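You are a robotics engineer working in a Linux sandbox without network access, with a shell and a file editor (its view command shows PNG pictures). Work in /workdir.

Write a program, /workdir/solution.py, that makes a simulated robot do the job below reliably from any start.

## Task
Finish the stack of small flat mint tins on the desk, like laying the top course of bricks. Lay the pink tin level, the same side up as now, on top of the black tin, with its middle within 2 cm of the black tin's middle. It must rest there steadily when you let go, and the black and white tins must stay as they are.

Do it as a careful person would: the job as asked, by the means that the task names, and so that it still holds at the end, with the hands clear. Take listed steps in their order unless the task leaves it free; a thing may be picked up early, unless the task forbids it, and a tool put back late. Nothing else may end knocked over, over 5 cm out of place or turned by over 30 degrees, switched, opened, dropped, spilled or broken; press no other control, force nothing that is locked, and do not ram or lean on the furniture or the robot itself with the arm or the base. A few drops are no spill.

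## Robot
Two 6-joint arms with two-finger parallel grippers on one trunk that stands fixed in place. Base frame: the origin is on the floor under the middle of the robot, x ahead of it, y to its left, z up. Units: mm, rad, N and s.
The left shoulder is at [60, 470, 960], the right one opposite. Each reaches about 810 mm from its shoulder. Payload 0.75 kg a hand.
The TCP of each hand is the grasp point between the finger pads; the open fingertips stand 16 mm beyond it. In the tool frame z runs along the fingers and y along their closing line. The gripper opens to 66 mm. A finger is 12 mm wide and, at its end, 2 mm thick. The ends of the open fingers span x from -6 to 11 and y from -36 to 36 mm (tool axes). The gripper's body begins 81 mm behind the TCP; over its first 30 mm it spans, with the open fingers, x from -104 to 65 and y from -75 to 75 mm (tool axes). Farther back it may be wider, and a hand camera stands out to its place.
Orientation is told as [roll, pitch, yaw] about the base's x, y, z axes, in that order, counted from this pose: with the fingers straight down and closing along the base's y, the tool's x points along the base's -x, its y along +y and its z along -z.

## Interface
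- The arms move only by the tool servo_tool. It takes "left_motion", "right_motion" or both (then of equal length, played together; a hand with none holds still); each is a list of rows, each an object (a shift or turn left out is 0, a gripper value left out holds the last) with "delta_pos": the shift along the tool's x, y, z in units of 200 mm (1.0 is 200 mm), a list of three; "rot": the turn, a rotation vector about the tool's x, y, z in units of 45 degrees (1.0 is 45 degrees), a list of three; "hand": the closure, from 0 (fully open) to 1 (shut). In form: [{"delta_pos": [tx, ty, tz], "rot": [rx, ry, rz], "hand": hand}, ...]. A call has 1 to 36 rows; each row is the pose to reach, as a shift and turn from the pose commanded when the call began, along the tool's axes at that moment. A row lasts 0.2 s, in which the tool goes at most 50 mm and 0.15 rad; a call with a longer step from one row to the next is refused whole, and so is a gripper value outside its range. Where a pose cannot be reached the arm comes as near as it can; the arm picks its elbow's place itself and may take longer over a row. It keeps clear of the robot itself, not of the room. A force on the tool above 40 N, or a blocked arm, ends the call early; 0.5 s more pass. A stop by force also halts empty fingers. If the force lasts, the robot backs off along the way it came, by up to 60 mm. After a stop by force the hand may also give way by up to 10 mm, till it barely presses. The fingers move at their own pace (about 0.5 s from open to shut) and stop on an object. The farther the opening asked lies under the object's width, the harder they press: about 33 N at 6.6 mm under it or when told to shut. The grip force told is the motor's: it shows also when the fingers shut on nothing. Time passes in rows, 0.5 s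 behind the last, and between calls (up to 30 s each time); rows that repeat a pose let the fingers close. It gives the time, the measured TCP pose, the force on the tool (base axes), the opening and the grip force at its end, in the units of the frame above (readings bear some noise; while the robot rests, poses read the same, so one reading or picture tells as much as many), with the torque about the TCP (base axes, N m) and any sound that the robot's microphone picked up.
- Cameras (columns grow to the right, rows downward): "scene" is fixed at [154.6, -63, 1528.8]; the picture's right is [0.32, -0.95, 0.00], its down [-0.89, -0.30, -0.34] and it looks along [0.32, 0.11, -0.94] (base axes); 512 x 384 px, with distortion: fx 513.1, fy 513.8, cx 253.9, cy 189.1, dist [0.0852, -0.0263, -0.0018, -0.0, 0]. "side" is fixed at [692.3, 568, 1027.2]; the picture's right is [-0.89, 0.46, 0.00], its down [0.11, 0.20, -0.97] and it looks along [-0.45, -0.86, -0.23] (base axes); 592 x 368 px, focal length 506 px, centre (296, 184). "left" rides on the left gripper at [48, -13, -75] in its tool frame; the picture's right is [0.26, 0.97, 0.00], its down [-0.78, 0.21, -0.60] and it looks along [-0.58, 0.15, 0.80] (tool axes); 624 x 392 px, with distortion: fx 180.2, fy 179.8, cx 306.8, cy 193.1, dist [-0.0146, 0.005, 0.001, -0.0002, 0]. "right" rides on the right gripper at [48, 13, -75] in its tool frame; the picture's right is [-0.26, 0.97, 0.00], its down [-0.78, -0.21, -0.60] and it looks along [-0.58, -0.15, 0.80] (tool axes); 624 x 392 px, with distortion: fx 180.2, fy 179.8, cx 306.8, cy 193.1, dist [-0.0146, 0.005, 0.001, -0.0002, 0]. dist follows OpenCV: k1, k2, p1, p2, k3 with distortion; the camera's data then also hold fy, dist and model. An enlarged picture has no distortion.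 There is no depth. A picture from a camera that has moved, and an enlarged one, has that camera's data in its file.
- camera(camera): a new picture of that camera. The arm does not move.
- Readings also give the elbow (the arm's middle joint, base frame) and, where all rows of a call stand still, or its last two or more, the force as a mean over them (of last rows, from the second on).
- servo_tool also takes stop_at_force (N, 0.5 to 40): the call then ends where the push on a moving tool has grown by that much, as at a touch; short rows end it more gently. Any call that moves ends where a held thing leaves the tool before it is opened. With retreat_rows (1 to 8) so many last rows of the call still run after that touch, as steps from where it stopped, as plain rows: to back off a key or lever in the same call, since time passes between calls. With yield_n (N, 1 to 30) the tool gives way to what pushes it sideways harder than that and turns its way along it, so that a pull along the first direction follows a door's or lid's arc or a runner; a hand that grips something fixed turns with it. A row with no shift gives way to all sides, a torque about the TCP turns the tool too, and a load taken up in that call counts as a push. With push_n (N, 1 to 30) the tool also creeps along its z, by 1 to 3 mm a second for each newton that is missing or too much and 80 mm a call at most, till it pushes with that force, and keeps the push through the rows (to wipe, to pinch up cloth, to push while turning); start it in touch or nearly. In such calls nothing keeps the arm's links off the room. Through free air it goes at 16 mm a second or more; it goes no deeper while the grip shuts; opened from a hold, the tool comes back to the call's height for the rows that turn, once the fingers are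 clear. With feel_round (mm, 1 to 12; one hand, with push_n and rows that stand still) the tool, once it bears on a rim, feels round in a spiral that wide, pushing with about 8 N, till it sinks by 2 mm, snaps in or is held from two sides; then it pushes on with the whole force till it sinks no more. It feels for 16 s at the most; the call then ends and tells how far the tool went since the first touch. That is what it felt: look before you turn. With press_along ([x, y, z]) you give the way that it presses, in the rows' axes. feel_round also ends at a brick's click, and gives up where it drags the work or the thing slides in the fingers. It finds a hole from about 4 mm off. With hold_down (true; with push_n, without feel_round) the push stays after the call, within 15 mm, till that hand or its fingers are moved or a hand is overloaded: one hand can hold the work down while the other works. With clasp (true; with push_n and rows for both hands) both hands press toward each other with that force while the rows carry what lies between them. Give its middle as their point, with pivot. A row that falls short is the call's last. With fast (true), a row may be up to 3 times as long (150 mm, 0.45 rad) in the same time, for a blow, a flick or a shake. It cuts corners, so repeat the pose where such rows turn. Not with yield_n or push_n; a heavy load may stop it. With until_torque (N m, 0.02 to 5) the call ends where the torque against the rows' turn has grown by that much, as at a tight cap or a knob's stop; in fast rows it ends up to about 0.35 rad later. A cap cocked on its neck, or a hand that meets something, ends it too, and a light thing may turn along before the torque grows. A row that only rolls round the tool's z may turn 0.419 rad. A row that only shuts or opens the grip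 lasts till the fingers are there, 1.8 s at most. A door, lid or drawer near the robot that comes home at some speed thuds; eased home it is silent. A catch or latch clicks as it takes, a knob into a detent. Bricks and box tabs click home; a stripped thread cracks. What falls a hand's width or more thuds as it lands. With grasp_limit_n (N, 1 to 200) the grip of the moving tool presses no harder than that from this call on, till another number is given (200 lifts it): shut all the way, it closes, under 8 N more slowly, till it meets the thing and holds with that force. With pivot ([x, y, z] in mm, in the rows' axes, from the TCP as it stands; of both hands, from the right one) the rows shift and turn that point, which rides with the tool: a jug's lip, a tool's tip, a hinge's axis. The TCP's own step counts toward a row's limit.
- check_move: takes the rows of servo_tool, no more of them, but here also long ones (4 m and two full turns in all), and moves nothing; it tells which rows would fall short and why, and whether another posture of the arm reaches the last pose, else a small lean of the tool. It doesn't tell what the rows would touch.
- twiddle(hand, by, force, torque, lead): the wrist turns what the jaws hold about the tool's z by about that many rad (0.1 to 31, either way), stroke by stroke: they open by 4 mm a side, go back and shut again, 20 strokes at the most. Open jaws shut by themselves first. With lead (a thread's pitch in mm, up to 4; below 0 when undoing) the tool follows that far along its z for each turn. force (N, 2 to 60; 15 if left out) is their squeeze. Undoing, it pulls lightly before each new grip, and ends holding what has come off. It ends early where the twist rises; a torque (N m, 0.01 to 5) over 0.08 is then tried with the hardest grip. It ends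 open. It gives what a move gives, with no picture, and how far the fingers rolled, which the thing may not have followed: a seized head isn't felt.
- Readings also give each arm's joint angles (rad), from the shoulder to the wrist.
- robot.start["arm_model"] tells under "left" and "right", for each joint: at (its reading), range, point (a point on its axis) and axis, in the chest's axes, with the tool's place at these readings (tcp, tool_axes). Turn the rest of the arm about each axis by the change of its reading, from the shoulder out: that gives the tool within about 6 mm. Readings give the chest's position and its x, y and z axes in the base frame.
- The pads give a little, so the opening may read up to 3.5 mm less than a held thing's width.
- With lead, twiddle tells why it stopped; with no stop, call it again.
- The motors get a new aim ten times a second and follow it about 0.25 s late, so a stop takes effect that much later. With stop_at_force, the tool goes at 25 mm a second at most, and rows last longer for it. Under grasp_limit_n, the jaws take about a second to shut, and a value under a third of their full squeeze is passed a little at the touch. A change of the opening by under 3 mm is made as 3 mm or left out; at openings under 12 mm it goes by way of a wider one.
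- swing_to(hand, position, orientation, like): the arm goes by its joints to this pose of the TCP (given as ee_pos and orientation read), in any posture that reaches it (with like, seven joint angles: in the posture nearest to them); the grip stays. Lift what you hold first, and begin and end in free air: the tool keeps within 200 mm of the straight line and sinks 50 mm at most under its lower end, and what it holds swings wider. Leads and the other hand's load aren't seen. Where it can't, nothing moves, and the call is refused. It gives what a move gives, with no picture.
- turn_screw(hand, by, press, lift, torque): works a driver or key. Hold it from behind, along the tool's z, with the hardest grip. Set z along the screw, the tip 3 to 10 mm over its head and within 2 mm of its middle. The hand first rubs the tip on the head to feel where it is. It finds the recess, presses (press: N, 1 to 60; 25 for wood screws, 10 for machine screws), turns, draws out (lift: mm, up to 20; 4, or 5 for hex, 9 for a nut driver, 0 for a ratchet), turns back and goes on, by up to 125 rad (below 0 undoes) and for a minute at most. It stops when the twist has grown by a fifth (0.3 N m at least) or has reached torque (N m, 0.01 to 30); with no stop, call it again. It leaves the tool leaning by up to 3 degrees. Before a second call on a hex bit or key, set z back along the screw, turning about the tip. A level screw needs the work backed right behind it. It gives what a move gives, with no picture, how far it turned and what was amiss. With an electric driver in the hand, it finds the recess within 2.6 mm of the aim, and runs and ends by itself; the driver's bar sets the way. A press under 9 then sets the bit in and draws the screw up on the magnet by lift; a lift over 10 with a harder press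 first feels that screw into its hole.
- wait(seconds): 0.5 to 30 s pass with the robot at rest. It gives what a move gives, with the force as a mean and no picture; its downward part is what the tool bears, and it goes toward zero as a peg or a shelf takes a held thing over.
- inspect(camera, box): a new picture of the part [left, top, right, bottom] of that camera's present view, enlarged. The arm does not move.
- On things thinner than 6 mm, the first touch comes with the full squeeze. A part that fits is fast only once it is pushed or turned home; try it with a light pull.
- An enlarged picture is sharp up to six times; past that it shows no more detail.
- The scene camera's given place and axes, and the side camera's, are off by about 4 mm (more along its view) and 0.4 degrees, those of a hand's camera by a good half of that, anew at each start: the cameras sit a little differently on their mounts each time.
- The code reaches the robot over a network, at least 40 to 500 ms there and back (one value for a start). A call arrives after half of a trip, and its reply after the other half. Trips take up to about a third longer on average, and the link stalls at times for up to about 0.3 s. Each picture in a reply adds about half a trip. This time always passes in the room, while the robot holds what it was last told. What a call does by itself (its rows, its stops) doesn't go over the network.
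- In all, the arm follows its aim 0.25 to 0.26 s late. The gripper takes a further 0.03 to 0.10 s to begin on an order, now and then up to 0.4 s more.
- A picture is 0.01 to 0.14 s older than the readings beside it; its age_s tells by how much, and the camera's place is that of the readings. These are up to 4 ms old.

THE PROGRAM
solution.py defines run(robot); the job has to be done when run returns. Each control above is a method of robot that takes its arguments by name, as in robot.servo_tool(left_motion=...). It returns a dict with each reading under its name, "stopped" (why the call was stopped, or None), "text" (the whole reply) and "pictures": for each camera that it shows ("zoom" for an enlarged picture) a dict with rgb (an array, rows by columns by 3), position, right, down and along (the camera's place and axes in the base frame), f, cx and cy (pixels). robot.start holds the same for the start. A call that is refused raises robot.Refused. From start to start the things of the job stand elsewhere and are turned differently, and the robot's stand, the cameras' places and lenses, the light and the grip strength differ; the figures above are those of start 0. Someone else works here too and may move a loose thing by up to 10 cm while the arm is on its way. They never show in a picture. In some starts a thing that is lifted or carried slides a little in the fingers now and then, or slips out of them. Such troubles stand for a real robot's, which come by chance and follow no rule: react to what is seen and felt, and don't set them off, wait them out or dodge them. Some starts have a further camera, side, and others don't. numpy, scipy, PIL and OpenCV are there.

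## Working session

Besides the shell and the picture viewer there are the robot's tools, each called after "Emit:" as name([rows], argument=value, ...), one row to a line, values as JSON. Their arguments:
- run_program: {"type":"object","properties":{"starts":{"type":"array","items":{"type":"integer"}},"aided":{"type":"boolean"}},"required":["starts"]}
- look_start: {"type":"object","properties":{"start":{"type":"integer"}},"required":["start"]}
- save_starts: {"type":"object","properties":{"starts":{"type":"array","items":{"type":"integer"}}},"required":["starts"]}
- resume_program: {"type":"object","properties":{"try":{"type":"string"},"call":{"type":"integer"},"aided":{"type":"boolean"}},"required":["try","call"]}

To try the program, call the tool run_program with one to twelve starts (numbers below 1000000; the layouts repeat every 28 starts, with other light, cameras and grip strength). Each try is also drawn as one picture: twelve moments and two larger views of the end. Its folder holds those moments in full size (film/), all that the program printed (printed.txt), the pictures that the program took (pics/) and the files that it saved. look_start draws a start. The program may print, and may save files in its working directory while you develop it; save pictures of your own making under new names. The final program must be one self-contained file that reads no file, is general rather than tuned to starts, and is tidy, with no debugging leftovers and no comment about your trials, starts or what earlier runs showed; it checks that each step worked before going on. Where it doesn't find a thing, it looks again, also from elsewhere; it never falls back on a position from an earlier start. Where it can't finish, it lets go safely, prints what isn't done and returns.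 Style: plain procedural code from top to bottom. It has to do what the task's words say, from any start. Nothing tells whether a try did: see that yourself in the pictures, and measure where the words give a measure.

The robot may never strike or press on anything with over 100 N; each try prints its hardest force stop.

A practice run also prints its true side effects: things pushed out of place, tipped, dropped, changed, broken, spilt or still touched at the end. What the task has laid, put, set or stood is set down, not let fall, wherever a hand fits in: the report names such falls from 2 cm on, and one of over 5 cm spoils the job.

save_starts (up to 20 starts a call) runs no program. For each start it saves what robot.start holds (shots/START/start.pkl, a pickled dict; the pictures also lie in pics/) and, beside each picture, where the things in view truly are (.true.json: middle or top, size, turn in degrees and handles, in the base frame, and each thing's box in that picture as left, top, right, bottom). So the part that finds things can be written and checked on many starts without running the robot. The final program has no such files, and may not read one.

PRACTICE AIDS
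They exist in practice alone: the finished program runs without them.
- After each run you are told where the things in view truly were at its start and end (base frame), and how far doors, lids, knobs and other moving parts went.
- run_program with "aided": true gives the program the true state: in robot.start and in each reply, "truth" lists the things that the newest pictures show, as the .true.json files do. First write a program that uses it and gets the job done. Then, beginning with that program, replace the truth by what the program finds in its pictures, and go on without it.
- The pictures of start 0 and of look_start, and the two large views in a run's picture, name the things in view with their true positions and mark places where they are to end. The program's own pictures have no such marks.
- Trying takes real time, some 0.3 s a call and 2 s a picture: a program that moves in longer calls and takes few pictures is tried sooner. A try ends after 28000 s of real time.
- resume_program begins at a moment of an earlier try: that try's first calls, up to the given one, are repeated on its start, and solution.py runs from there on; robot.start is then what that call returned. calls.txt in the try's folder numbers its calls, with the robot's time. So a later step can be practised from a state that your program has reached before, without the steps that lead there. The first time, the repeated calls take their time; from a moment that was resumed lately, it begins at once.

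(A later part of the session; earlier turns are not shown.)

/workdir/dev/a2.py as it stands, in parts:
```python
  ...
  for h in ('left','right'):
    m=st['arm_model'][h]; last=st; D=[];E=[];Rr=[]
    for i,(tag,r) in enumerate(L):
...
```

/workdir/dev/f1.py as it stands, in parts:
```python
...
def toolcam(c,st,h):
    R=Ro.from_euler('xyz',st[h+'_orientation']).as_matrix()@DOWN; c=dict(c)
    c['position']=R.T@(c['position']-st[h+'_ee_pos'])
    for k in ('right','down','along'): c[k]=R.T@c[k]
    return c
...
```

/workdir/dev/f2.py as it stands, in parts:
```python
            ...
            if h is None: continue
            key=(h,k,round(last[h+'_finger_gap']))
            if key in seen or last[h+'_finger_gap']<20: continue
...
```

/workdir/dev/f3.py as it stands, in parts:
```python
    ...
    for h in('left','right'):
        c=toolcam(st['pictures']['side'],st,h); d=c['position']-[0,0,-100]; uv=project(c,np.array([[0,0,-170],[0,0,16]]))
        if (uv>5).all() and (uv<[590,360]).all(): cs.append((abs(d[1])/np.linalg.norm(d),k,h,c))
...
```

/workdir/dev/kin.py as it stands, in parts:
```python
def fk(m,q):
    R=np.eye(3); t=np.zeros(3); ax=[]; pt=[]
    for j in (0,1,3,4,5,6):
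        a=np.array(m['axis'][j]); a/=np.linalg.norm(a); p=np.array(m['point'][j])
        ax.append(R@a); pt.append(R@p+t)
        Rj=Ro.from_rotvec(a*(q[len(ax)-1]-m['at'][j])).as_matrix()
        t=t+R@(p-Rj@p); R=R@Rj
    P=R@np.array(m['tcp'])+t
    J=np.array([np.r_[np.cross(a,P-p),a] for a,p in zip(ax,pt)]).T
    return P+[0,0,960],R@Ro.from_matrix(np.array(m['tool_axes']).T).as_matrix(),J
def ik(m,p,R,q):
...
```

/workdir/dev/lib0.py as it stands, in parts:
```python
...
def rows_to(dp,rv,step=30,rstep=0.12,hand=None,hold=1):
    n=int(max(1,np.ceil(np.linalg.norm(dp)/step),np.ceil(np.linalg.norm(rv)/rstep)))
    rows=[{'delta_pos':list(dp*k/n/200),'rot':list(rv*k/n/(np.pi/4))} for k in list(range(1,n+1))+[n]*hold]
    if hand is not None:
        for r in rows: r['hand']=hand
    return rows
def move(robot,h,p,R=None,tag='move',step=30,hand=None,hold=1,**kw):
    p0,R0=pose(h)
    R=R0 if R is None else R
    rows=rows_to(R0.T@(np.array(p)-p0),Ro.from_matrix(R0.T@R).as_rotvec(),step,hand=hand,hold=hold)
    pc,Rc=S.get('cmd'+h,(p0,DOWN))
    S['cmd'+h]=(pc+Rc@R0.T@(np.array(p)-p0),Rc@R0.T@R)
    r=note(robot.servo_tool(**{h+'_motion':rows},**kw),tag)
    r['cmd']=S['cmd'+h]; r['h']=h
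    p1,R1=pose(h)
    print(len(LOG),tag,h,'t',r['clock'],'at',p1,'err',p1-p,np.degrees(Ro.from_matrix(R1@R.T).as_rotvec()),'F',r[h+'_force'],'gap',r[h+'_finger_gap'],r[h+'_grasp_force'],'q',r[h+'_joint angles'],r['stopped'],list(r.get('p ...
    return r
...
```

View /workdir/v/a.png

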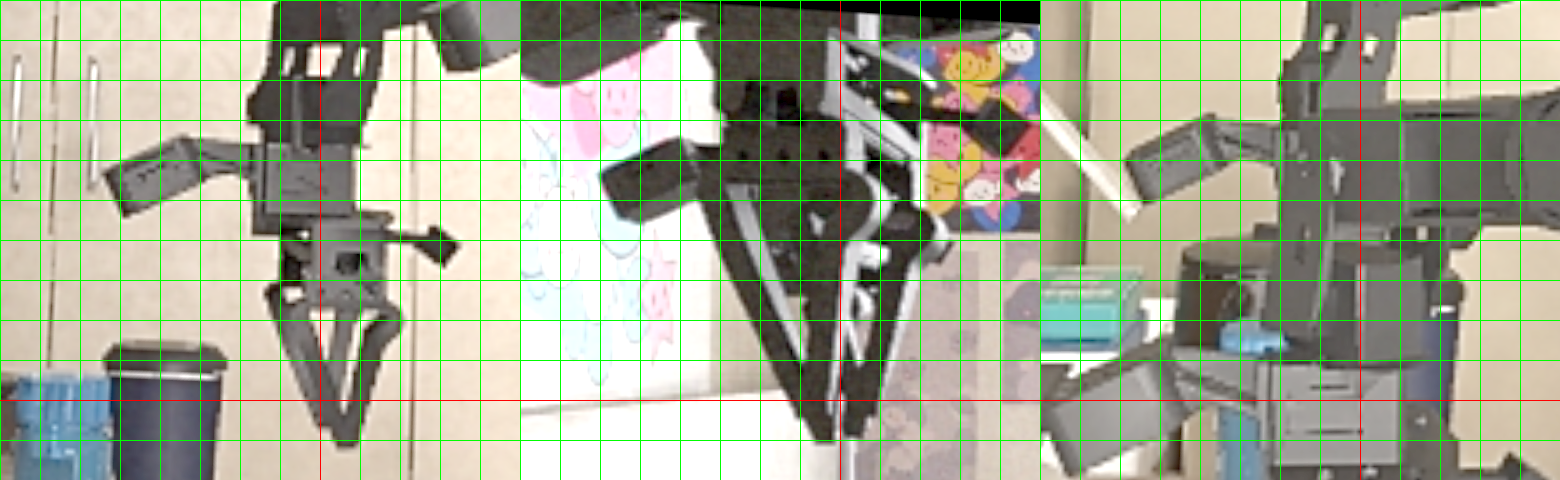

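```bash
cd /workdir; { cat <<'E'
"""Lay the pink mint tin on top of the black one.

The fixed camera gives the layout of the desk. The hand cameras then guide the
fingers by the print on the lids, which also shows how the hand really stands.
Poses are 4 x 4 matrices in mm. A tin's frame lies in the middle of its lid,
with x across it, y along it and z out of the lid.
"""
import cv2
import numpy as np
from numpy.linalg import inv, norm
from scipy.spatial.transform import Rotation

# ---------------------------------------------------------------- the tins
WIDTH, LENGTH, HEIGHT = 50.0, 70.0, 14.0
USUAL_DESK_HEIGHT = 730.0

# The print on both lids as ink coverage, in cells of 1 x 2 mm.
SHADES = " .:-=+*#%@"
PRINT = np.array([[SHADES.index(cell) / 9 for cell in line] for line in (
E
cat dev/lid.txt
cat <<'E'
)], np.float32)
INK_OF_ROW = np.repeat([0, 1, 0, 2], [12, 13, 4, 3])
INKS = np.dstack([PRINT * (INK_OF_ROW == ink)[:, None] for ink in range(3)])
DESK_COLOUR = (150, 130, 115)
COLOURS = {  # body, letters, bear, band
    "pink": ((165, 98, 118), (42, 36, 32), (175, 135, 92), (170, 162, 146)),
    "black": ((30, 26, 25), (180, 172, 158), (180, 140, 95), (178, 170, 154)),
}

# --------------------------------------------------------------- the robot
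JOINTS = [0, 1, 3, 4, 5, 6]
# How far a joint's command runs on, either way, before friction lets it move.
SLACK = np.array([0.0022, 0.020, 0.006, 0.0015, 0.0035, 0.0025])
WRIST = np.array([0.0, 0.0, -200.0])
FULL_REACH = 599.0
FINGERTIPS = np.array([4.0, 0.0, 16.0])
OPEN = 66.0
FINGERS_DOWN = np.diag([-1.0, 1.0, -1.0, 1.0])
# Straight edges of a finger's outline: two ends and the outward direction.
FINGER_EDGES = (
    ((-1.2, 0.0, 14.7), (-20.6, 5.33, -39.3), (-1, 0, 0)),
    ((0.7, 0.0, 15.93), (5.7, 0.0, 15.93), (0, 0, 1)),
    ((9.7, 4.76, 10.7), (18.0, 21.18, -29.3), (1, 0, 0)),
)

# ---------------------------------------------------------------- the plan
MAP_CORNER, MAP_CELLS, MAP_CELL = np.array([250.0, -450.0]), (320, 470), 2.0
LEANS = np.radians([0, 10, 15, 20, 25, 30, 35])
GRIP_DEPTH = 8.0
CLEARANCE = 13.0
GOOD_ENOUGH = 12.0
ROUNDS = 14


# ================================================================ geometry
def pose(position=(0, 0, 0), turn=(0, 0, 0)):
    matrix = np.eye(4)
    matrix[:3, :3] = cv2.Rodrigues(np.array(turn, float))[0]
    matrix[:3, 3] = position
    return matrix


def transform(frame, points):
    return np.asarray(points, float) @ frame[:3, :3].T + frame[:3, 3]


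def raised(frame, height):
    return pose((0, 0, height)) @ frame


def turn_between(first, second):
    return Rotation.from_matrix(first[:3, :3].T @ second[:3, :3]).as_rotvec()


def shift_between(first, second):
    return second[:3, 3] - first[:3, 3]


def blend(first, second, count):
    """The poses that lead from the first to the second in equal steps."""
    shift, turn = shift_between(first, second), turn_between(first, second)
    return [pose(shift * part) @ first @ pose(turn=turn * part)
            for part in np.arange(1, count + 1) / count]


def yaw_of(frame):
    return np.arctan2(frame[1, 0] - frame[0, 1], frame[0, 0] + frame[1, 1])


def tilt_of(frame):
    return np.degrees(np.arccos(np.clip(frame[2, 2], -1, 1)))


def levelled(tin):
    return pose(tin[:3, 3], (0, 0, yaw_of(tin)))


def turned_like(place, tin):
    """The place, end for end if the tin then has less to turn."""
    return place if place[:3, 0] @ tin[:3, 0] >= 0 else place @ pose(turn=(0, 0, np.pi))


def lattice(xs, ys, zs):
    return np.stack(np.meshgrid(xs, ys, zs, indexing="ij"), -1).reshape(-1, 3).astype(float)


def sheet(width, length, cell):
    """Cell centres on a lid's plane, laid out like a picture of the lid."""
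    x, y = np.meshgrid(np.arange(cell / 2, width, cell) - width / 2,
                       length / 2 - np.arange(cell / 2, length, cell))
    return np.dstack([x, y, np.zeros_like(x)])


def tin_points(margin=0.0, depths=(HEIGHT,)):
    return lattice(np.linspace(-1, 1, 9) * (WIDTH / 2 + margin),
                   np.linspace(-1, 1, 11) * (LENGTH / 2 + margin), -np.array(depths))


def hand_points(gap):
    """Points on the fingers, the rail, the rear bracket and the camera."""
    parts = [lattice(np.linspace(-35, 35, 5), np.linspace(-75, 75, 11), [-81]),
             lattice(np.linspace(-104, -60, 4), np.linspace(-25, 25, 4), [-90]),
             lattice([45, 68], np.linspace(-25, 25, 4), [-67])]
    for back in np.arange(0, 90, 3.0):
        taper = min(back, 62)
        outer = gap / 2 + 3 + 0.41 * taper
        parts.append(lattice(np.linspace(-1 - 0.35 * taper, 9 + 0.35 * taper, 5),
                             [-outer, -gap / 2, gap / 2, outer], [FINGERTIPS[2] - back]))
    return np.vstack(parts)


OPEN_HAND, SHUT_HAND = hand_points(OPEN), hand_points(0.0)


# ================================================================ pictures
def view_of(picture, frame=None):
    """The picture together with the pose of its camera."""
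    if frame is None:
        axes = np.column_stack([picture["right"], picture["down"], picture["along"]])
        frame = pose(picture["position"], Rotation.from_matrix(axes).as_rotvec())
    return dict(picture, frame=frame, rgb=np.asarray(picture["rgb"], np.float32))


def project(view, points):
    local = transform(inv(view["frame"]), points)
    depth = np.maximum(local[..., 2], 1.0)
    x, y = np.clip(local[..., 0] / depth, -2, 2), np.clip(local[..., 1] / depth, -1.5, 1.5)
    if "dist" in view:
        k1, k2, p1, p2, k3 = view["dist"]
        r2 = x * x + y * y
        bulge = 1 + r2 * (k1 + r2 * (k2 + r2 * k3))
        bulge = np.maximum(bulge, 0.7)
        x, y = (x * bulge + 2 * p1 * x * y + p2 * (r2 + 2 * x * x),
                y * bulge + 2 * p2 * x * y + p1 * (r2 + 2 * y * y))
    return np.stack([view["cx"] + view["f"] * x, view["cy"] + view.get("fy", view["f"]) * y], -1)


def sample(image, pixels):
    return cv2.remap(image, pixels.astype(np.float32), None, cv2.INTER_LINEAR)


def blur(image, sigma_x, sigma_y=None):
    return cv2.GaussianBlur(image, (0, 0), sigma_x, sigmaY=sigma_y or sigma_x)


def enlarge(robot, camera, view, points):
    """A new, enlarged picture of the points, or None if they are out of view."""
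    pixels = project(view, points)
    size = view["rgb"].shape[1::-1]
    low, high = np.clip(pixels.min(0), 0, size), np.clip(pixels.max(0), 0, size)
    if min(high - low) < 20:
        return None
    box = [int(value) for value in (*low, *high)]
    return robot.inspect(camera=camera, box=box)["pictures"]["zoom"]


def search_lid(view, kind, plane, size, angles, count):
    """The poses on a plane where the picture looks most like that lid."""
    def features(rgb):
        mix = np.float32([[0.33, 2, 0], [0.33, -2, 2], [0.33, 0, -2]])
        return blur(cv2.resize(rgb, None, fx=0.5, fy=0.5, interpolation=cv2.INTER_AREA) @ mix, 0.8)

    body, *inks = np.float32(COLOURS[kind])
    lid = np.full((84, 84, 3), DESK_COLOUR, np.float32)
    lid[7:77, 17:67] = body
    lid[10:74, 20:64] += np.repeat(INKS, 2, axis=0) @ (inks - body)
    lid[72:77, 17:67] = inks[2]
    flat = features(sample(view["rgb"], project(view, transform(plane, sheet(*size, 1.0)))))
    scores = np.array([
        cv2.matchTemplate(flat, features(cv2.warpAffine(
            lid, cv2.getRotationMatrix2D((41.5, 41.5), float(angle), 1), (84, 84),
            borderMode=cv2.BORDER_REPLICATE)), cv2.TM_CCOEFF_NORMED) for angle in angles])
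    found = []
    for _ in range(count):
        index, row, column = np.unravel_index(np.argmax(scores), scores.shape)
        if scores[index, row, column] < 0.3:
            break
        position = (2 * column + 42 - size[0] / 2, size[1] / 2 - 2 * row - 42, 0)
        found.append(plane @ pose(position, (0, 0, np.radians(angles[index]))))
        scores[:, max(row - 12, 0):row + 13, max(column - 12, 0):column + 13] = -1
    return found


def fit_lid(view, kind, guess, may_tilt):
    """Align the print with the picture. Gives the tin's pose and a match from 0 to 1."""
    points = sheet(44, 64, 0.5)
    ramps = cv2.resize(points[..., :2] / 30, PRINT.shape[::-1], interpolation=cv2.INTER_AREA)

    def cells(tin, sigma):
        flat = sample(view["rgb"], project(view, transform(tin, points)))
        flat = cv2.resize(flat, PRINT.shape[::-1], interpolation=cv2.INTER_AREA)
        return blur(flat, sigma, sigma / 2).reshape(-1, 3).astype(float)

    def nudged(tin, step):
        ray = shift_between(view["frame"], tin)
        return pose(ray * step[3] / 30) @ tin @ pose((*step[:2], 0), step[[4, 5, 2]] / 25)

    tin = guess
    most = 6 if may_tilt else 4
    for sigma, free in ((3.0, 3), (2.0, 4), (1.4, most), (0.9, most)):
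        basis = np.dstack([np.ones_like(PRINT), blur(INKS, sigma, sigma / 2), ramps]).reshape(-1, 6)
        weight = np.ones((len(basis), 1))
        for _ in range(12):
            seen = cells(tin, sigma)
            for _ in range(2):
                colours = np.linalg.lstsq(basis * weight, seen * weight, rcond=None)[0]
                miss = norm(seen - basis @ colours, axis=1, keepdims=True)
                weight = 1 / np.hypot(1, miss / (3 * np.median(miss) + 1))
            span = np.linalg.qr(basis * weight)[0]

            def unexplained(values):
                values = (values - values.mean(0)) * weight
                return (values - span @ (span.T @ values)).ravel() / (values.std() + 1)

            error = unexplained(seen)
            slopes = np.column_stack([(unexplained(cells(nudged(tin, 0.2 * axis), sigma)) - error) / 0.2
                                      for axis in np.eye(6)[:free]])
            step = np.pad(-np.linalg.lstsq(slopes, error, rcond=None)[0], (0, 6 - free))
            tin = nudged(tin, step / max(1, np.abs(step).max() / 2.5))
            if np.abs(step).max() < 0.03 * sigma:
                break
    body, letters = colours[0], colours[1]
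    right_colours = {"pink": letters.sum() < 0 and body[0] > 1.15 * body[1],
                     "black": letters.sum() > 0}[kind]
    match = 1 - ((miss * weight) ** 2).sum() / ((((seen - seen.mean(0)) * weight) ** 2).sum() + 1e-6)
    return tin, match if right_colours and norm(letters) > 20 else 0.0


def find_lid(view, kind, guess, may_tilt):
    """The tin's pose near a guess, or None if its lid does not show there."""
    for start in search_lid(view, kind, guess, (160, 160), range(-18, 19, 6), 1) + [guess]:
        tin, match = fit_lid(view, kind, start, may_tilt)
        if match > 0.85:
            return tin
    return None


def fit_camera_mount(view, gap):
    """The hand camera's true pose in the tool frame, from the outline of the fingers."""
    points, along, outward = [], [], []
    for side in ([1, -1, 1], [1, 1, 1]):
        for first, last, out in FINGER_EDGES:
            line = np.linspace(first, last, 6 + int(norm(np.subtract(last, first)) / 3))
            points += list((line + (0, gap / 2, 0)) * side)
            along += [np.subtract(last, first) * side / 100] * len(line)
            outward += [out] * len(line)
    points = np.array(points)
    grey = blur(view["rgb"].mean(2), 0.8)
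    spread = np.array([3, 3, 3, 0.004, 0.004, 0.004])

    def outline(error, where=points):
        error = error * spread
        return project(dict(view, frame=view["frame"] @ pose(error[:3], error[3:])), where)

    error = np.zeros(6)
    for window in view["f"] * np.array([0.07, 0.04, 0.02, 0.012]):
        pixels = outline(error)
        normals = (outline(error, points + along) - pixels)[:, ::-1] * (-1, 1)
        normals /= norm(normals, axis=1, keepdims=True)
        normals *= np.sign(((outline(error, points + outward) - pixels) * normals).sum(1, keepdims=True))
        probes = pixels[:, None] + np.arange(-window, window, 0.25)[:, None] * normals[:, None]
        inside = sample(grey, probes - normals[:, None])
        rise = sample(grey, probes + normals[:, None]) - inside
        best = np.arange(len(points)), np.argmax(rise / np.sqrt(inside + 20), axis=1)
        edges = probes[best]
        seen = (rise[best] > 5) & (edges > 4).all(1) & (edges < np.subtract(grey.shape[::-1], 5)).all(1)
        for _ in range(8):
            miss = ((outline(error) - edges) * normals).sum(1)
            slopes = np.column_stack([(((outline(error + 0.01 * axis) - edges) * normals).sum(1) - miss) / 0.01
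                                      for axis in np.eye(6)])
            weighted = slopes.T * seen / (1 + (6 * miss / window) ** 2)
            error -= np.linalg.solve(weighted @ slopes + np.eye(6), weighted @ miss + error)
    if np.mean(seen & (np.abs(miss) < 0.8)) < 0.55:
        return None
    error *= spread
    return view["frame"] @ pose(error[:3], error[3:])


def map_desk(view, black):
    """Where the desk is bare, and how high the things on it may stand."""
    def disc(size):
        return cv2.getStructuringElement(cv2.MORPH_ELLIPSE, (size, size))

    level = black[2, 3] - 2 * HEIGHT
    rgb = blur(view["rgb"], 1.2) + 1
    around = sample(rgb, project(view, transform(black, sheet(150, 150, 5.0))))
    ratio = rgb / np.median(around.reshape(-1, 3), axis=0)
    bright = ratio.mean(2)
    grey = (ratio[..., 2] - ratio[..., 0]) / bright > 0.1
    desk_like = cv2.morphologyEx(np.uint8(~grey & (bright > 0.68)), cv2.MORPH_OPEN, disc(5))
    labels = cv2.connectedComponents(desk_like)[1]
    stack = np.zeros_like(desk_like)
    corners = project(view, transform(black, tin_points(7, (0, 2 * HEIGHT))))
    cv2.fillConvexPoly(stack, cv2.convexHull(np.int32(corners.round())), 1)
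    beside = labels[(cv2.dilate(stack, disc(31)) & desk_like) > 0]
    desk = np.uint8(labels == np.argmax(np.bincount(beside, minlength=2)[1:]) + 1) | stack
    top = cv2.fillConvexPoly(np.zeros_like(desk), cv2.convexHull(cv2.findNonZero(desk)), 1)
    # Dark and whitish things stand up; mid grey is the flat mouse mat or a shadow.
    things = np.uint8((bright < np.where(grey, 0.52, 0.36)) | grey & (bright > 0.98)) & top & (1 - stack)
    things = cv2.morphologyEx(things, cv2.MORPH_CLOSE, disc(3))
    things = cv2.morphologyEx(cv2.morphologyEx(things, cv2.MORPH_OPEN, disc(9)), cv2.MORPH_CLOSE, disc(13))

    ground = lattice(*(corner + MAP_CELL * np.arange(count) for corner, count in zip(MAP_CORNER, MAP_CELLS)),
                     [level]).reshape(*MAP_CELLS, 3)
    covered = [sample(things, project(view, ground + (0, 0, height))) for height in range(5, 65, 10)]
    heights = np.float32(13 * np.cumprod(covered, axis=0).sum(0))
    heights = cv2.dilate(heights, disc(5))
    on_stack = (np.abs(transform(inv(black), ground)[..., :2]) < (WIDTH / 2, LENGTH / 2)).all(2)
    heights[on_stack] = np.maximum(heights[on_stack], 2 * HEIGHT)
    return {"level": level, "bare": sample(desk, project(view, ground)) > 0,
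            "heights": {margin: cv2.dilate(heights, disc(margin + 1)) for margin in (0, 4, 10)}}


# ==================================================================== arms
def new_arm(robot, name):
    start = robot.start
    model = start["arm_model"][name]
    chest = np.array(start["chest position"])
    axes = np.array(model["axis"])[JOINTS]
    tool = pose(start[name + "_ee_pos"],
                Rotation.from_euler("xyz", start[name + "_orientation"]).as_rotvec()) @ FINGERS_DOWN
    lens = view_of(start["pictures"].get(name) or robot.camera(camera=name)["pictures"][name])
    arm = {
        "name": name,
        "side": 1 if name == "left" else -1,
        "axes": axes / norm(axes, axis=1, keepdims=True),
        "pivots": np.array(model["point"])[JOINTS] + chest,
        "zero": np.array(model["at"])[JOINTS],
        "home": pose(model["tcp"] + chest, Rotation.from_matrix(np.transpose(model["tool_axes"])).as_rotvec()),
        "lead": SLACK * (0, 1, 0, 0, 0, 0),  # where each command stands within its slack
        "skew": np.eye(4),  # how the hand is really turned against its readings
        "lens": dict(lens, frame=inv(tool) @ lens["frame"]),
        "calibrated": False,
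    }
    take_readings(arm, start)
    return arm


def take_readings(arm, reply):
    arm["joints"] = np.array(reply[arm["name"] + "_joint angles"])[JOINTS]
    arm["gap"] = reply[arm["name"] + "_finger_gap"]


def forward(arm, joints):
    """The tool's pose at these joint angles, and its Jacobian."""
    frame, axes, pivots = np.eye(4), [], []
    for axis, pivot, angle in zip(arm["axes"], arm["pivots"], joints - arm["zero"]):
        axes.append(frame[:3, :3] @ axis)
        pivots.append(transform(frame, pivot))
        frame = frame @ pose(pivot, axis * angle) @ pose(-pivot)
    tool = frame @ arm["home"]
    return tool, np.hstack([np.cross(axes, tool[:3, 3] - pivots), axes]).T


def inverse(arm, goal, joints):
    """Joint angles for a pose. At the end of its reach the hand leans to get there."""
    shoulder = arm["pivots"][1]
    for _ in range(200):
        wrist = transform(goal, WRIST)
        if norm(wrist - shoulder) <= FULL_REACH:
            break
        axis = goal[:3, :3].T @ np.cross(wrist - goal[:3, 3], shoulder - goal[:3, 3])
        goal = goal @ pose(FINGERTIPS, 0.003 * axis / norm(axis)) @ pose(-FINGERTIPS)
    scale = np.repeat([1.0, 200.0], 3)
    for _ in range(30):
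        tool, jacobian = forward(arm, joints)
        error = scale * np.r_[shift_between(tool, goal), tool[:3, :3] @ turn_between(tool, goal)]
        if norm(error) < 0.02:
            break
        jacobian = scale[:, None] * jacobian
        step = np.linalg.solve(jacobian.T @ jacobian + 25 * np.eye(6), jacobian.T @ error)
        joints = joints + step / max(1, np.abs(step).max() / 0.2)
    return joints


def tool_of(arm):
    return forward(arm, arm["joints"])[0] @ arm["skew"]


def command(robot, arm, aims, closure=None):
    """Send the arm through these joint commands. False if it was stopped."""
    origin = forward(arm, arm["joints"] + arm["lead"])[0]
    rows = []
    for aim in aims:
        tool = forward(arm, aim)[0]
        rows.append({"delta_pos": ((inv(origin) @ tool)[:3, 3] / 200).tolist(),
                     "rot": (turn_between(origin, tool) / (np.pi / 4)).tolist()})
        if closure is not None:
            rows[-1]["hand"] = closure
    reply = robot.servo_tool(**{arm["name"] + "_motion": rows})
    take_readings(arm, reply)
    return not reply["stopped"]


def follow(robot, arm, path):
    """Go through joint angles, taking up each joint's slack where it changes direction."""
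    aims, joints, lead = [], arm["joints"], arm["lead"]
    for following in path:
        change = following - joints
        lead = np.where(np.abs(change) > 0.0004, SLACK * np.sign(change), lead)
        if not aims:
            aims.append(joints + lead)
        aims.append(following + lead)
        joints = following
    arrived = command(robot, arm, aims + aims[-1:])
    arm["lead"] = lead
    return arrived


def move(robot, arm, goal, step=18.0):
    """Move the tool along a straight line, so many mm a row. False if it was stopped."""
    goal = goal @ inv(arm["skew"])
    for _ in range(6):
        tool = forward(arm, arm["joints"])[0]
        count = 1 + int(max(norm(shift_between(tool, goal)) / step, norm(turn_between(tool, goal)) / 0.075))
        path = [arm["joints"]]
        for waypoint in blend(tool, goal, count)[:34]:
            path.append(inverse(arm, waypoint, path[-1]))
        if not follow(robot, arm, path[1:]):
            return False
        if count <= 34:
            return True
    return False


def settle(robot, arm, goal, step=10.0, tolerance=2.0):
    """Move, and correct until the readings agree. False if the tool is not there."""
    for _ in range(4):
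        if not move(robot, arm, goal, step):
            return False
        if norm(shift_between(tool_of(arm), goal)) < tolerance:
            return True
    return norm(shift_between(tool_of(arm), goal)) < tolerance + 3


def set_fingers(robot, arm, closure):
    for _ in range(3):
        before = arm["gap"]
        command(robot, arm, [arm["joints"] + arm["lead"]] * 4, closure)
        if min(abs(arm["gap"] - before), abs(arm["gap"] - OPEN * (1 - closure))) < 1:
            return


def holds_tin(arm):
    return WIDTH - 6 < arm["gap"] < WIDTH + 5


def touch_down(robot, arm, depth):
    """Sink by the shoulder alone, which drags nothing sideways, until the hand is borne."""
    heights = [tool_of(arm)[2, 3]]
    while heights[0] - heights[-1] < depth and len(heights) < 20:
        if not follow(robot, arm, [arm["joints"] + (0, 0.005, 0, 0, 0, 0)]):
            return False
        heights.append(tool_of(arm)[2, 3])
        if len(heights) > 3 and heights[-3] - heights[-1] < 1.5:
            return True
    return False


def ease_off(robot, arm):
    """Take the push off the shoulder, within its slack, so that the hand stays put."""
    lead = arm["lead"] * (1, -0.3, 1, 1, 1, 1)
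    command(robot, arm, [arm["joints"] + lead] * 2)
    arm["lead"] = arm["lead"] * (1, 0.3, 1, 1, 1, 1)


def park(robot, arm, position=(300, 400, 1000)):
    """Rise clear of everything on the desk, then draw back out of the camera's view."""
    goal = pose(np.multiply(position, (1, arm["side"], 1))) @ FINGERS_DOWN
    for _ in range(3):
        tool = tool_of(arm)
        if norm(shift_between(tool, goal)) < 25:
            break
        rise = USUAL_DESK_HEIGHT + 150 - tool[2, 3]
        if rise < 10 or move(robot, arm, raised(tool, rise), 12.0):
            move(robot, arm, goal)
    if arm["gap"] < OPEN - 2:
        set_fingers(robot, arm, 0.0)


# ================================================================= looking
def look(robot, arm, kind, guess):
    """A tin's pose as the hand camera sees it, or None if it is not near the guess."""
    tool = tool_of(arm)
    guess = inv(tool) @ guess
    region = transform(guess, tin_points(22, (0,)))
    calibrate = not arm["calibrated"] and arm["gap"] > OPEN - 2
    if calibrate:
        region = np.vstack([region, lattice([-10, 12], [-42, 42], [-20, 16])])
    picture = enlarge(robot, arm["name"], arm["lens"], region)
    if picture is None:
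        return None
    if calibrate:
        mount = fit_camera_mount(view_of(picture, arm["lens"]["frame"]), arm["gap"])
        if mount is not None:
            arm["lens"]["frame"], arm["calibrated"] = mount, True
    tin = find_lid(view_of(picture, arm["lens"]["frame"]), kind, guess, True)
    return None if tin is None else tool @ tin


def sight(robot, arm, kind, expected, tolerance):
    """Look at a tin whose turn is known, and learn from it how the hand is really turned.

    Gives the tin's pose, or None if it is no longer where it was expected.
    """
    seen = look(robot, arm, kind, expected)
    if seen is None or norm(turn_between(seen, expected)) > np.radians(17):
        return None
    in_tool = inv(tool_of(arm)) @ seen
    reading = forward(arm, arm["joints"])[0]
    skew = pose(turn=turn_between(reading, expected @ inv(in_tool)))
    tin = reading @ skew @ in_tool
    if norm(shift_between(expected, tin)[:2]) > tolerance:
        return None
    arm["skew"] = skew
    return tin


def locate(robot, camera, view, kind):
    """Search a whole picture for a tin and confirm it in an enlarged one."""
    plane = pose((560, 20, USUAL_DESK_HEIGHT + 1.5 * HEIGHT))
    for guess in search_lid(view, kind, plane, (620, 920), range(0, 360, 10), 3):
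        picture = enlarge(robot, camera, view, transform(guess, tin_points(25, (0,))))
        tin = None if picture is None else find_lid(view_of(picture, view["frame"]), kind, guess, False)
        if tin is not None:
            return tin
    return None


def survey(robot, arms, black):
    for arm in arms:
        park(robot, arm)
    view = view_of(robot.camera(camera="scene")["pictures"]["scene"])
    pink = locate(robot, "scene", view, "pink")
    if pink is None:
        return None
    if black is None or norm(shift_between(pink, black)[:2]) > 50:
        black = locate(robot, "scene", view, "black")
    if black is None:
        return None
    # The distance along the view is the least certain; the tin lies on the desk or on the stack.
    lid = black[2, 3] + (HEIGHT if pink[2, 3] > black[2, 3] else -HEIGHT)
    ray = shift_between(view["frame"], pink)
    pink = pose(ray * (lid - pink[2, 3]) / ray[2]) @ pink
    return pink, black, map_desk(view, black)


# ================================================================ planning
def map_cells(points):
    cells = np.int32(np.round((points[:, :2] - MAP_CORNER) / MAP_CELL))
    return tuple(np.clip(cells, 0, np.subtract(MAP_CELLS, 1)).T)


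def is_clear(desk, points, margin=4):
    return (points[:, 2] >= desk["level"] + desk["heights"][margin][map_cells(points)] - 0.5).all()


def is_bare(desk, tin, margin):
    return desk["bare"][map_cells(transform(tin, tin_points(margin)))].all()


def grip_pose(lean, end, depth=GRIP_DEPTH):
    """The tool in a tin's frame: closing across it, leaning toward one end, camera uppermost."""
    return (pose((0, 0, -depth), (0, 0, end * np.pi / 2)) @ FINGERS_DOWN
            @ pose(turn=(0, lean, 0)) @ pose(-FINGERTIPS))


GRIPS = [(((lean - LEANS[2]) / 0.3) ** 2, grip_pose(lean, end)) for lean in LEANS for end in (-1, 1)]


def strain(arm, tool, spare=0.0):
    """A cost that grows as the arm is stretched; infinite where it cannot take the pose."""
    reach = transform(tool, WRIST) - arm["pivots"][1]
    roll = np.arctan2(-tool[0, 1], tool[1, 1]) - np.arctan2(reach[1], reach[0])
    if abs(roll) > 2.75 or not 280 < norm(reach) < FULL_REACH - 10 - spare:
        return np.inf
    return (max(norm(reach) - 550, 0) / 22) ** 2


def best_grip(arm, places, desk, margin=4):
    """The easiest grip that serves at all these places of the tin, and its cost."""
    costs = [cost + sum(strain(arm, place @ grip, margin - 4) for place in places) for cost, grip in GRIPS]
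    for index in np.argsort(costs):
        grip = GRIPS[index][1]
        if np.isfinite(costs[index]) and all(
                is_clear(desk, transform(place @ grip, OPEN_HAND), margin) for place in places):
            return grip, costs[index]
    return None, np.inf


def plan_direct(arms, pink, top, desk):
    """The arm and grip that take the tin straight to the stack, or None."""
    options = [(arm, *best_grip(arm, [pink, top], desk)) for arm in arms]
    arm, grip, _ = min(options, key=lambda option: option[2])
    return None if grip is None else (arm, grip)


def plan_relay(arms, pink, top, desk):
    """An arm, a grip and a bare spot from which the tin can go on to the stack, or None."""
    givers = [arm for arm in arms if best_grip(arm, [pink], desk)[0] is not None]
    takers = [arm for arm in arms if best_grip(arm, [top], desk)[0] is not None]
    best, lowest = None, np.inf
    for offset in lattice(np.arange(-200, 201, 16), np.arange(-320, 321, 16), [-2 * HEIGHT]):
        spot = pose(offset) @ top
        if not (givers and takers and is_bare(desk, spot, 25)
                and is_clear(desk, transform(spot, tin_points(15)), 10)):
            continue
        onward = norm(offset) / 40 + min(best_grip(arm, [spot, top], desk, 10)[1] for arm in takers)
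        for arm in givers if onward < lowest else ():
            grip, cost = best_grip(arm, [pink, spot], desk)
            if cost + onward < lowest:
                best, lowest = (arm, grip, spot), cost + onward
    return best


def plan_slide(arms, pink, desk):
    """An arm, its pose on the lid and the nearest spot where the tin can be gripped, or None."""
    steps = np.arange(-150, 151, 6)
    for offset in sorted(lattice(steps, steps, [0]), key=norm)[1:]:
        spot = pose(offset) @ pink
        way = [pink] + blend(pink, spot, 6)
        if not (all(is_clear(desk, transform(tin, tin_points(-1)), 0) for tin in way[1:])
                and any(best_grip(arm, [spot], desk, 10)[0] is not None for arm in arms)):
            continue
        for lean in LEANS[1:]:
            for arm in arms:
                for yaw in np.radians([90, 105, 75, 45, 0, -30, -45]) * arm["side"]:
                    outward = pink[:3, 3] - arm["pivots"][1]
                    axis = np.cross(outward, (0, 0, 1))
                    tool = (pose(pink[:3, 3], lean * axis / norm(axis)) @ pose(turn=(0, 0, yaw))
                            @ FINGERS_DOWN @ pose(-FINGERTIPS))
                    press = inv(pink) @ tool
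                    if all(np.isfinite(strain(arm, tin @ press, 15))
                           and is_clear(desk, transform(tin @ press, SHUT_HAND)) for tin in way):
                        return arm, press, spot
    return None


def plan_route(tin, goal, grip, desk):
    """Waypoints that carry the tin low over the desk, round or else over what is in the way."""
    body = np.vstack([tin_points(), transform(grip, OPEN_HAND)])
    dx, dy, _ = shift_between(tin, goal)
    for corners in ([], [pose((dx, 0, 0)) @ tin], [pose((0, dy, 0)) @ tin]):
        legs = zip([tin] + corners, corners + [goal])
        if all(is_clear(desk, transform(waypoint, body)) for leg in legs for waypoint in blend(*leg, 20)):
            return corners + [goal]
    for rise in (2 * HEIGHT, 60, 90):
        if all(is_clear(desk, transform(raised(waypoint, rise - 10), body)) for waypoint in blend(tin, goal, 20)):
            break
    return [raised(tin, rise), raised(goal, rise), goal]


# ================================================================= actions
def approach(robot, arm, pink, grip):
    """Bring the open hand over the tin, looking as it sinks. Gives the tin's pose or None."""
    if not move(robot, arm, raised(pink @ grip, 140)):
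        return None
    for height, tolerance in ((75, 26), (35, 9)):
        if not move(robot, arm, raised(pink @ grip, height), 12.0):
            return None
        pink = sight(robot, arm, "pink", pink, tolerance)
        if pink is None:
            return None
    return pink


def pick(robot, arm, pink, grip):
    """Grip the pink tin across its width. Gives its pose as this arm measures it, or None."""
    pink = approach(robot, arm, pink, grip)
    for height in (GRIP_DEPTH + 11, 0):
        for _ in range(5):
            if pink is None or not move(robot, arm, raised(pink @ grip, height), 5.0):
                return None
            pink = sight(robot, arm, "pink", pink, 7)
            if pink is None:
                return None
            tips = transform(inv(pink) @ tool_of(arm), FINGERTIPS) + (0, 0, GRIP_DEPTH - height)
            if (np.abs(tips) < (2.0, 3.5, 4.0 if height else 1.5)).all():
                break
        else:
            if (np.abs(tips) > (4, 8, 6 if height else 3)).any():
                return None
    set_fingers(robot, arm, 1.0)
    return pink if holds_tin(arm) else None


def check_hold(robot, arm, grip):
    """The grip as it now is, or None if the tin has left the fingers."""
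    tin = look(robot, arm, "pink", tool_of(arm) @ inv(grip)) if holds_tin(arm) else None
    return None if tin is None else inv(tin) @ tool_of(arm)


def carry(robot, arm, grip, waypoints):
    """Take the held tin through these poses. Gives the grip at the end, or None."""
    for waypoint in waypoints:
        if grip is None or not settle(robot, arm, waypoint @ grip, tolerance=3.0):
            return None
        grip = check_hold(robot, arm, grip)
    return grip


def let_go(robot, arm):
    ease_off(robot, arm)
    set_fingers(robot, arm, 0.0)
    move(robot, arm, raised(tool_of(arm), 30), 5.0)


def put_down(robot, arm, grip, place):
    """Lower the held tin until it is borne, and let go."""
    grip = carry(robot, arm, grip, [raised(place, CLEARANCE)])
    if grip is None or not settle(robot, arm, raised(place, 4) @ grip, 3.0) or not touch_down(robot, arm, 16):
        return False
    check_hold(robot, arm, grip)
    let_go(robot, arm)
    return True


def transfer(robot, arm, grip, pink, place, desk, black=None):
    """Pick the pink tin up and lay it on a place: on the desk or, if given, on the black tin."""
    stop = raised(place, CLEARANCE)
    if black is not None:  # From here the hand camera sees the black lid past the held tin.
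        stop = stop @ pose((0, np.sign(grip[1, 0]) * (LENGTH + 14), 0))
    lifted = raised(pink, max(stop[2, 3] - pink[2, 3], CLEARANCE))
    route = [lifted] + plan_route(lifted, stop, grip, desk)
    seen = pick(robot, arm, pink, grip)
    if seen is None:
        return False
    to_arm = pose(shift_between(pink, seen))
    grip = carry(robot, arm, grip, [to_arm @ waypoint for waypoint in route])
    if grip is None:
        return False
    if black is not None:
        seen = sight(robot, arm, "black", to_arm @ black, 25)
        if seen is None:
            return False
        to_arm = pose(shift_between(black, seen))
    return put_down(robot, arm, grip, to_arm @ place)


def slide(robot, arm, press, pink, spot):
    """Draw the tin over the desk with the shut fingertips resting on its lid."""
    offset = shift_between(pink, spot)
    pink = approach(robot, arm, pink, press)
    if pink is None:
        return False
    set_fingers(robot, arm, 1.0)
    if not settle(robot, arm, raised(pink @ press, 7), 5.0) or not touch_down(robot, arm, 14):
        return False
    return move(robot, arm, pose(offset) @ tool_of(arm), 3.0)


def run(robot):
    arms = [new_arm(robot, "left"), new_arm(robot, "right")]
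    black = None
    for _ in range(ROUNDS):
        found = survey(robot, arms, black)
        if found is None:
            break
        pink, black, desk = found
        top = turned_like(raised(black, HEIGHT), pink)
        if norm(shift_between(pink, top)) < GOOD_ENOUGH:
            print("Done: the pink tin lies on the black tin.")
            return
        if plan := plan_direct(arms, pink, top, desk):
            arm, grip = plan
            transfer(robot, arm, grip, pink, top, desk, black)
        elif plan := plan_relay(arms, pink, top, desk):
            arm, grip, spot = plan
            transfer(robot, arm, grip, pink, spot, desk)
        elif plan := plan_slide(arms, pink, desk):
            arm, press, spot = plan
            slide(robot, arm, press, pink, spot)
        else:
            break
        if holds_tin(arm):
            touch_down(robot, arm, 60)
            let_go(robot, arm)
    print("Not done: the pink tin is not on the black tin.")
E
} > dev/core.py
cat > dev/p1.py <<'E'
exec(open('dev/core.py').read())
import pickle,glob,json,time
np.set_printoptions(precision=2,suppress=True,linewidth=200)
res=pickle.load(open('dev/templ2.pkl','rb')); R180=pose(turn=(0,0,np.pi))
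for n in('pink','black'):
    E=[]
    for c,p,R,p0,f in res[n][2]:
        v=view_of(c); t=time.time(); g=pose(p0)@R180; s=search_lid(v,n,g,(160,160),range(-18,19,6),1)[0]; T,m=fit_lid(v,n,s,True)
        H=np.eye(4);H[:3,:3]=R;H[:3,3]=p
        E.append([*shift_between(H,T),norm(T[:3,3]-c['position'])/norm(p-c['position'])*100,*np.degrees(turn_between(H,T)),m,time.time()-t])
    print(n,np.mean(E,0),np.std(E,0),np.min(E,0)[-2])
X=pickle.load(open('dev/camoff.pkl','rb')); ims=[]
for f in sorted(glob.glob('runs/004_start*/log.pkl')):
    L=pickle.load(open(f,'rb')); D=dict(L); v=view_of(D['scene']['pictures']['scene'])
    tins=dict(zip(('pink','black'),[np.array(t['centre'])+[0,0,7] for t in D['scene']['truth'] if t['name']=='mint tin'])); o=[]
    for n in tins:
        g=search_lid(v,n,pose((560,20,751)),(620,920),range(0,360,10),3)[0]; z=view_of(D['scene '+n]['pictures']['zoom'])
        T=find_lid(z,n,g,False); T6,m=fit_lid(z,n,T,True); o+=[T[:3,3]-tins[n],round(tilt_of(T6),1),round(m,3)]
    last=None
    for t,r in L:
        if 'left_ee_pos' in r: last=r
        if t in('left pink','right black'):
            h=t.split()[0]; tool=pose(last[h+'_ee_pos'],Rotation.from_euler('xyz',last[h+'_orientation']).as_rotvec())@FINGERS_DOWN
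            z=view_of(r['pictures']['zoom']); z['frame']=inv(tool)@z['frame']; M=fit_camera_mount(z,66)
            o.append(None if M is None else round(float(norm(M[:3,3]-z['frame'][:3,3]-X[(f,h)][:3]-[-.3,0,.7])),2))
    print(f[9:-8],*o)
    d=map_desk(v,T); ground=lattice(*(c+MAP_CELL*np.arange(k) for c,k in zip(MAP_CORNER,MAP_CELLS)),[d['level']]).reshape(*MAP_CELLS,3)
    im=sample(v['rgb'],project(v,ground)); im[...,1]+=d['bare']*40; im[...,0]+=d['heights'][0]*2.5; ims.append(np.clip(im,0,255)[::-1,::-1,::-1])
cv2.imwrite('v/a.png',np.vstack([np.hstack(ims[:4]),np.hstack(ims[4:])]).astype(np.uint8))
E
python dev/p1.py
```

```text
pink [ -0.21   0.09  -2.62 101.72  -0.61   0.11   0.35   0.99   0.07] [0.07 0.07 0.45 0.1  0.41 0.21 0.03 0.   0.02] 0.982352956808084
black [ -0.09  -0.27  -1.65 101.09  -0.42   0.13   0.31   0.99   0.05] [0.04 0.06 0.33 0.08 0.61 0.23 0.06 0.   0.01] 0.9794815104051113
start13 [-6.43  9.95 -5.59] 3.5 0.992 [-4.57  5.53 -7.82] 0.6 0.999 0.43 0.33 0.52 0.15 0.79 0.19
start18 [-0.68 -1.6  -9.45] 1.5 0.993 [-0.94 -5.76 -9.88] 0.2 0.999 0.41 0.84 0.98 0.21 0.46 0.25
start2 [ -1.42   8.97 -24.17] 2.5 0.993 [ -0.57   5.82 -22.2 ] 4.1 0.999 0.16 0.58 0.35 0.22 0.28 0.42
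start3 [ -1.34   1.57 -12.  ] 3.0 0.993 [ -1.98  -1.14 -10.5 ] 0.2 0.999 0.19 0.43 0.83 0.18 0.09 0.11
start4 [  2.4    8.3  -14.25] 0.4 0.994 [  3.42   4.95 -13.98] 0.2 0.999 0.16 0.37 0.52 0.18 0.65 0.77
start5 [ -2.91   3.85 -12.87] 2.1 0.994 [ -4.41   0.32 -11.75] 0.9 0.999 0.09 0.31 0.44 0.05 0.16 0.28
start7 [ 3.64  9.56 -5.85] 1.1 0.994 [ 4.85  6.26 -7.79] 0.4 0.999 0.13 0.38 0.34 0.16 0.15 0.45
start9 [ 8.92  6.97 -9.36] 0.9 0.994 [  8.2    2.69 -10.66] 0.3 0.999 0.14 0.14 0.31 0.18 0.82 0.32
```

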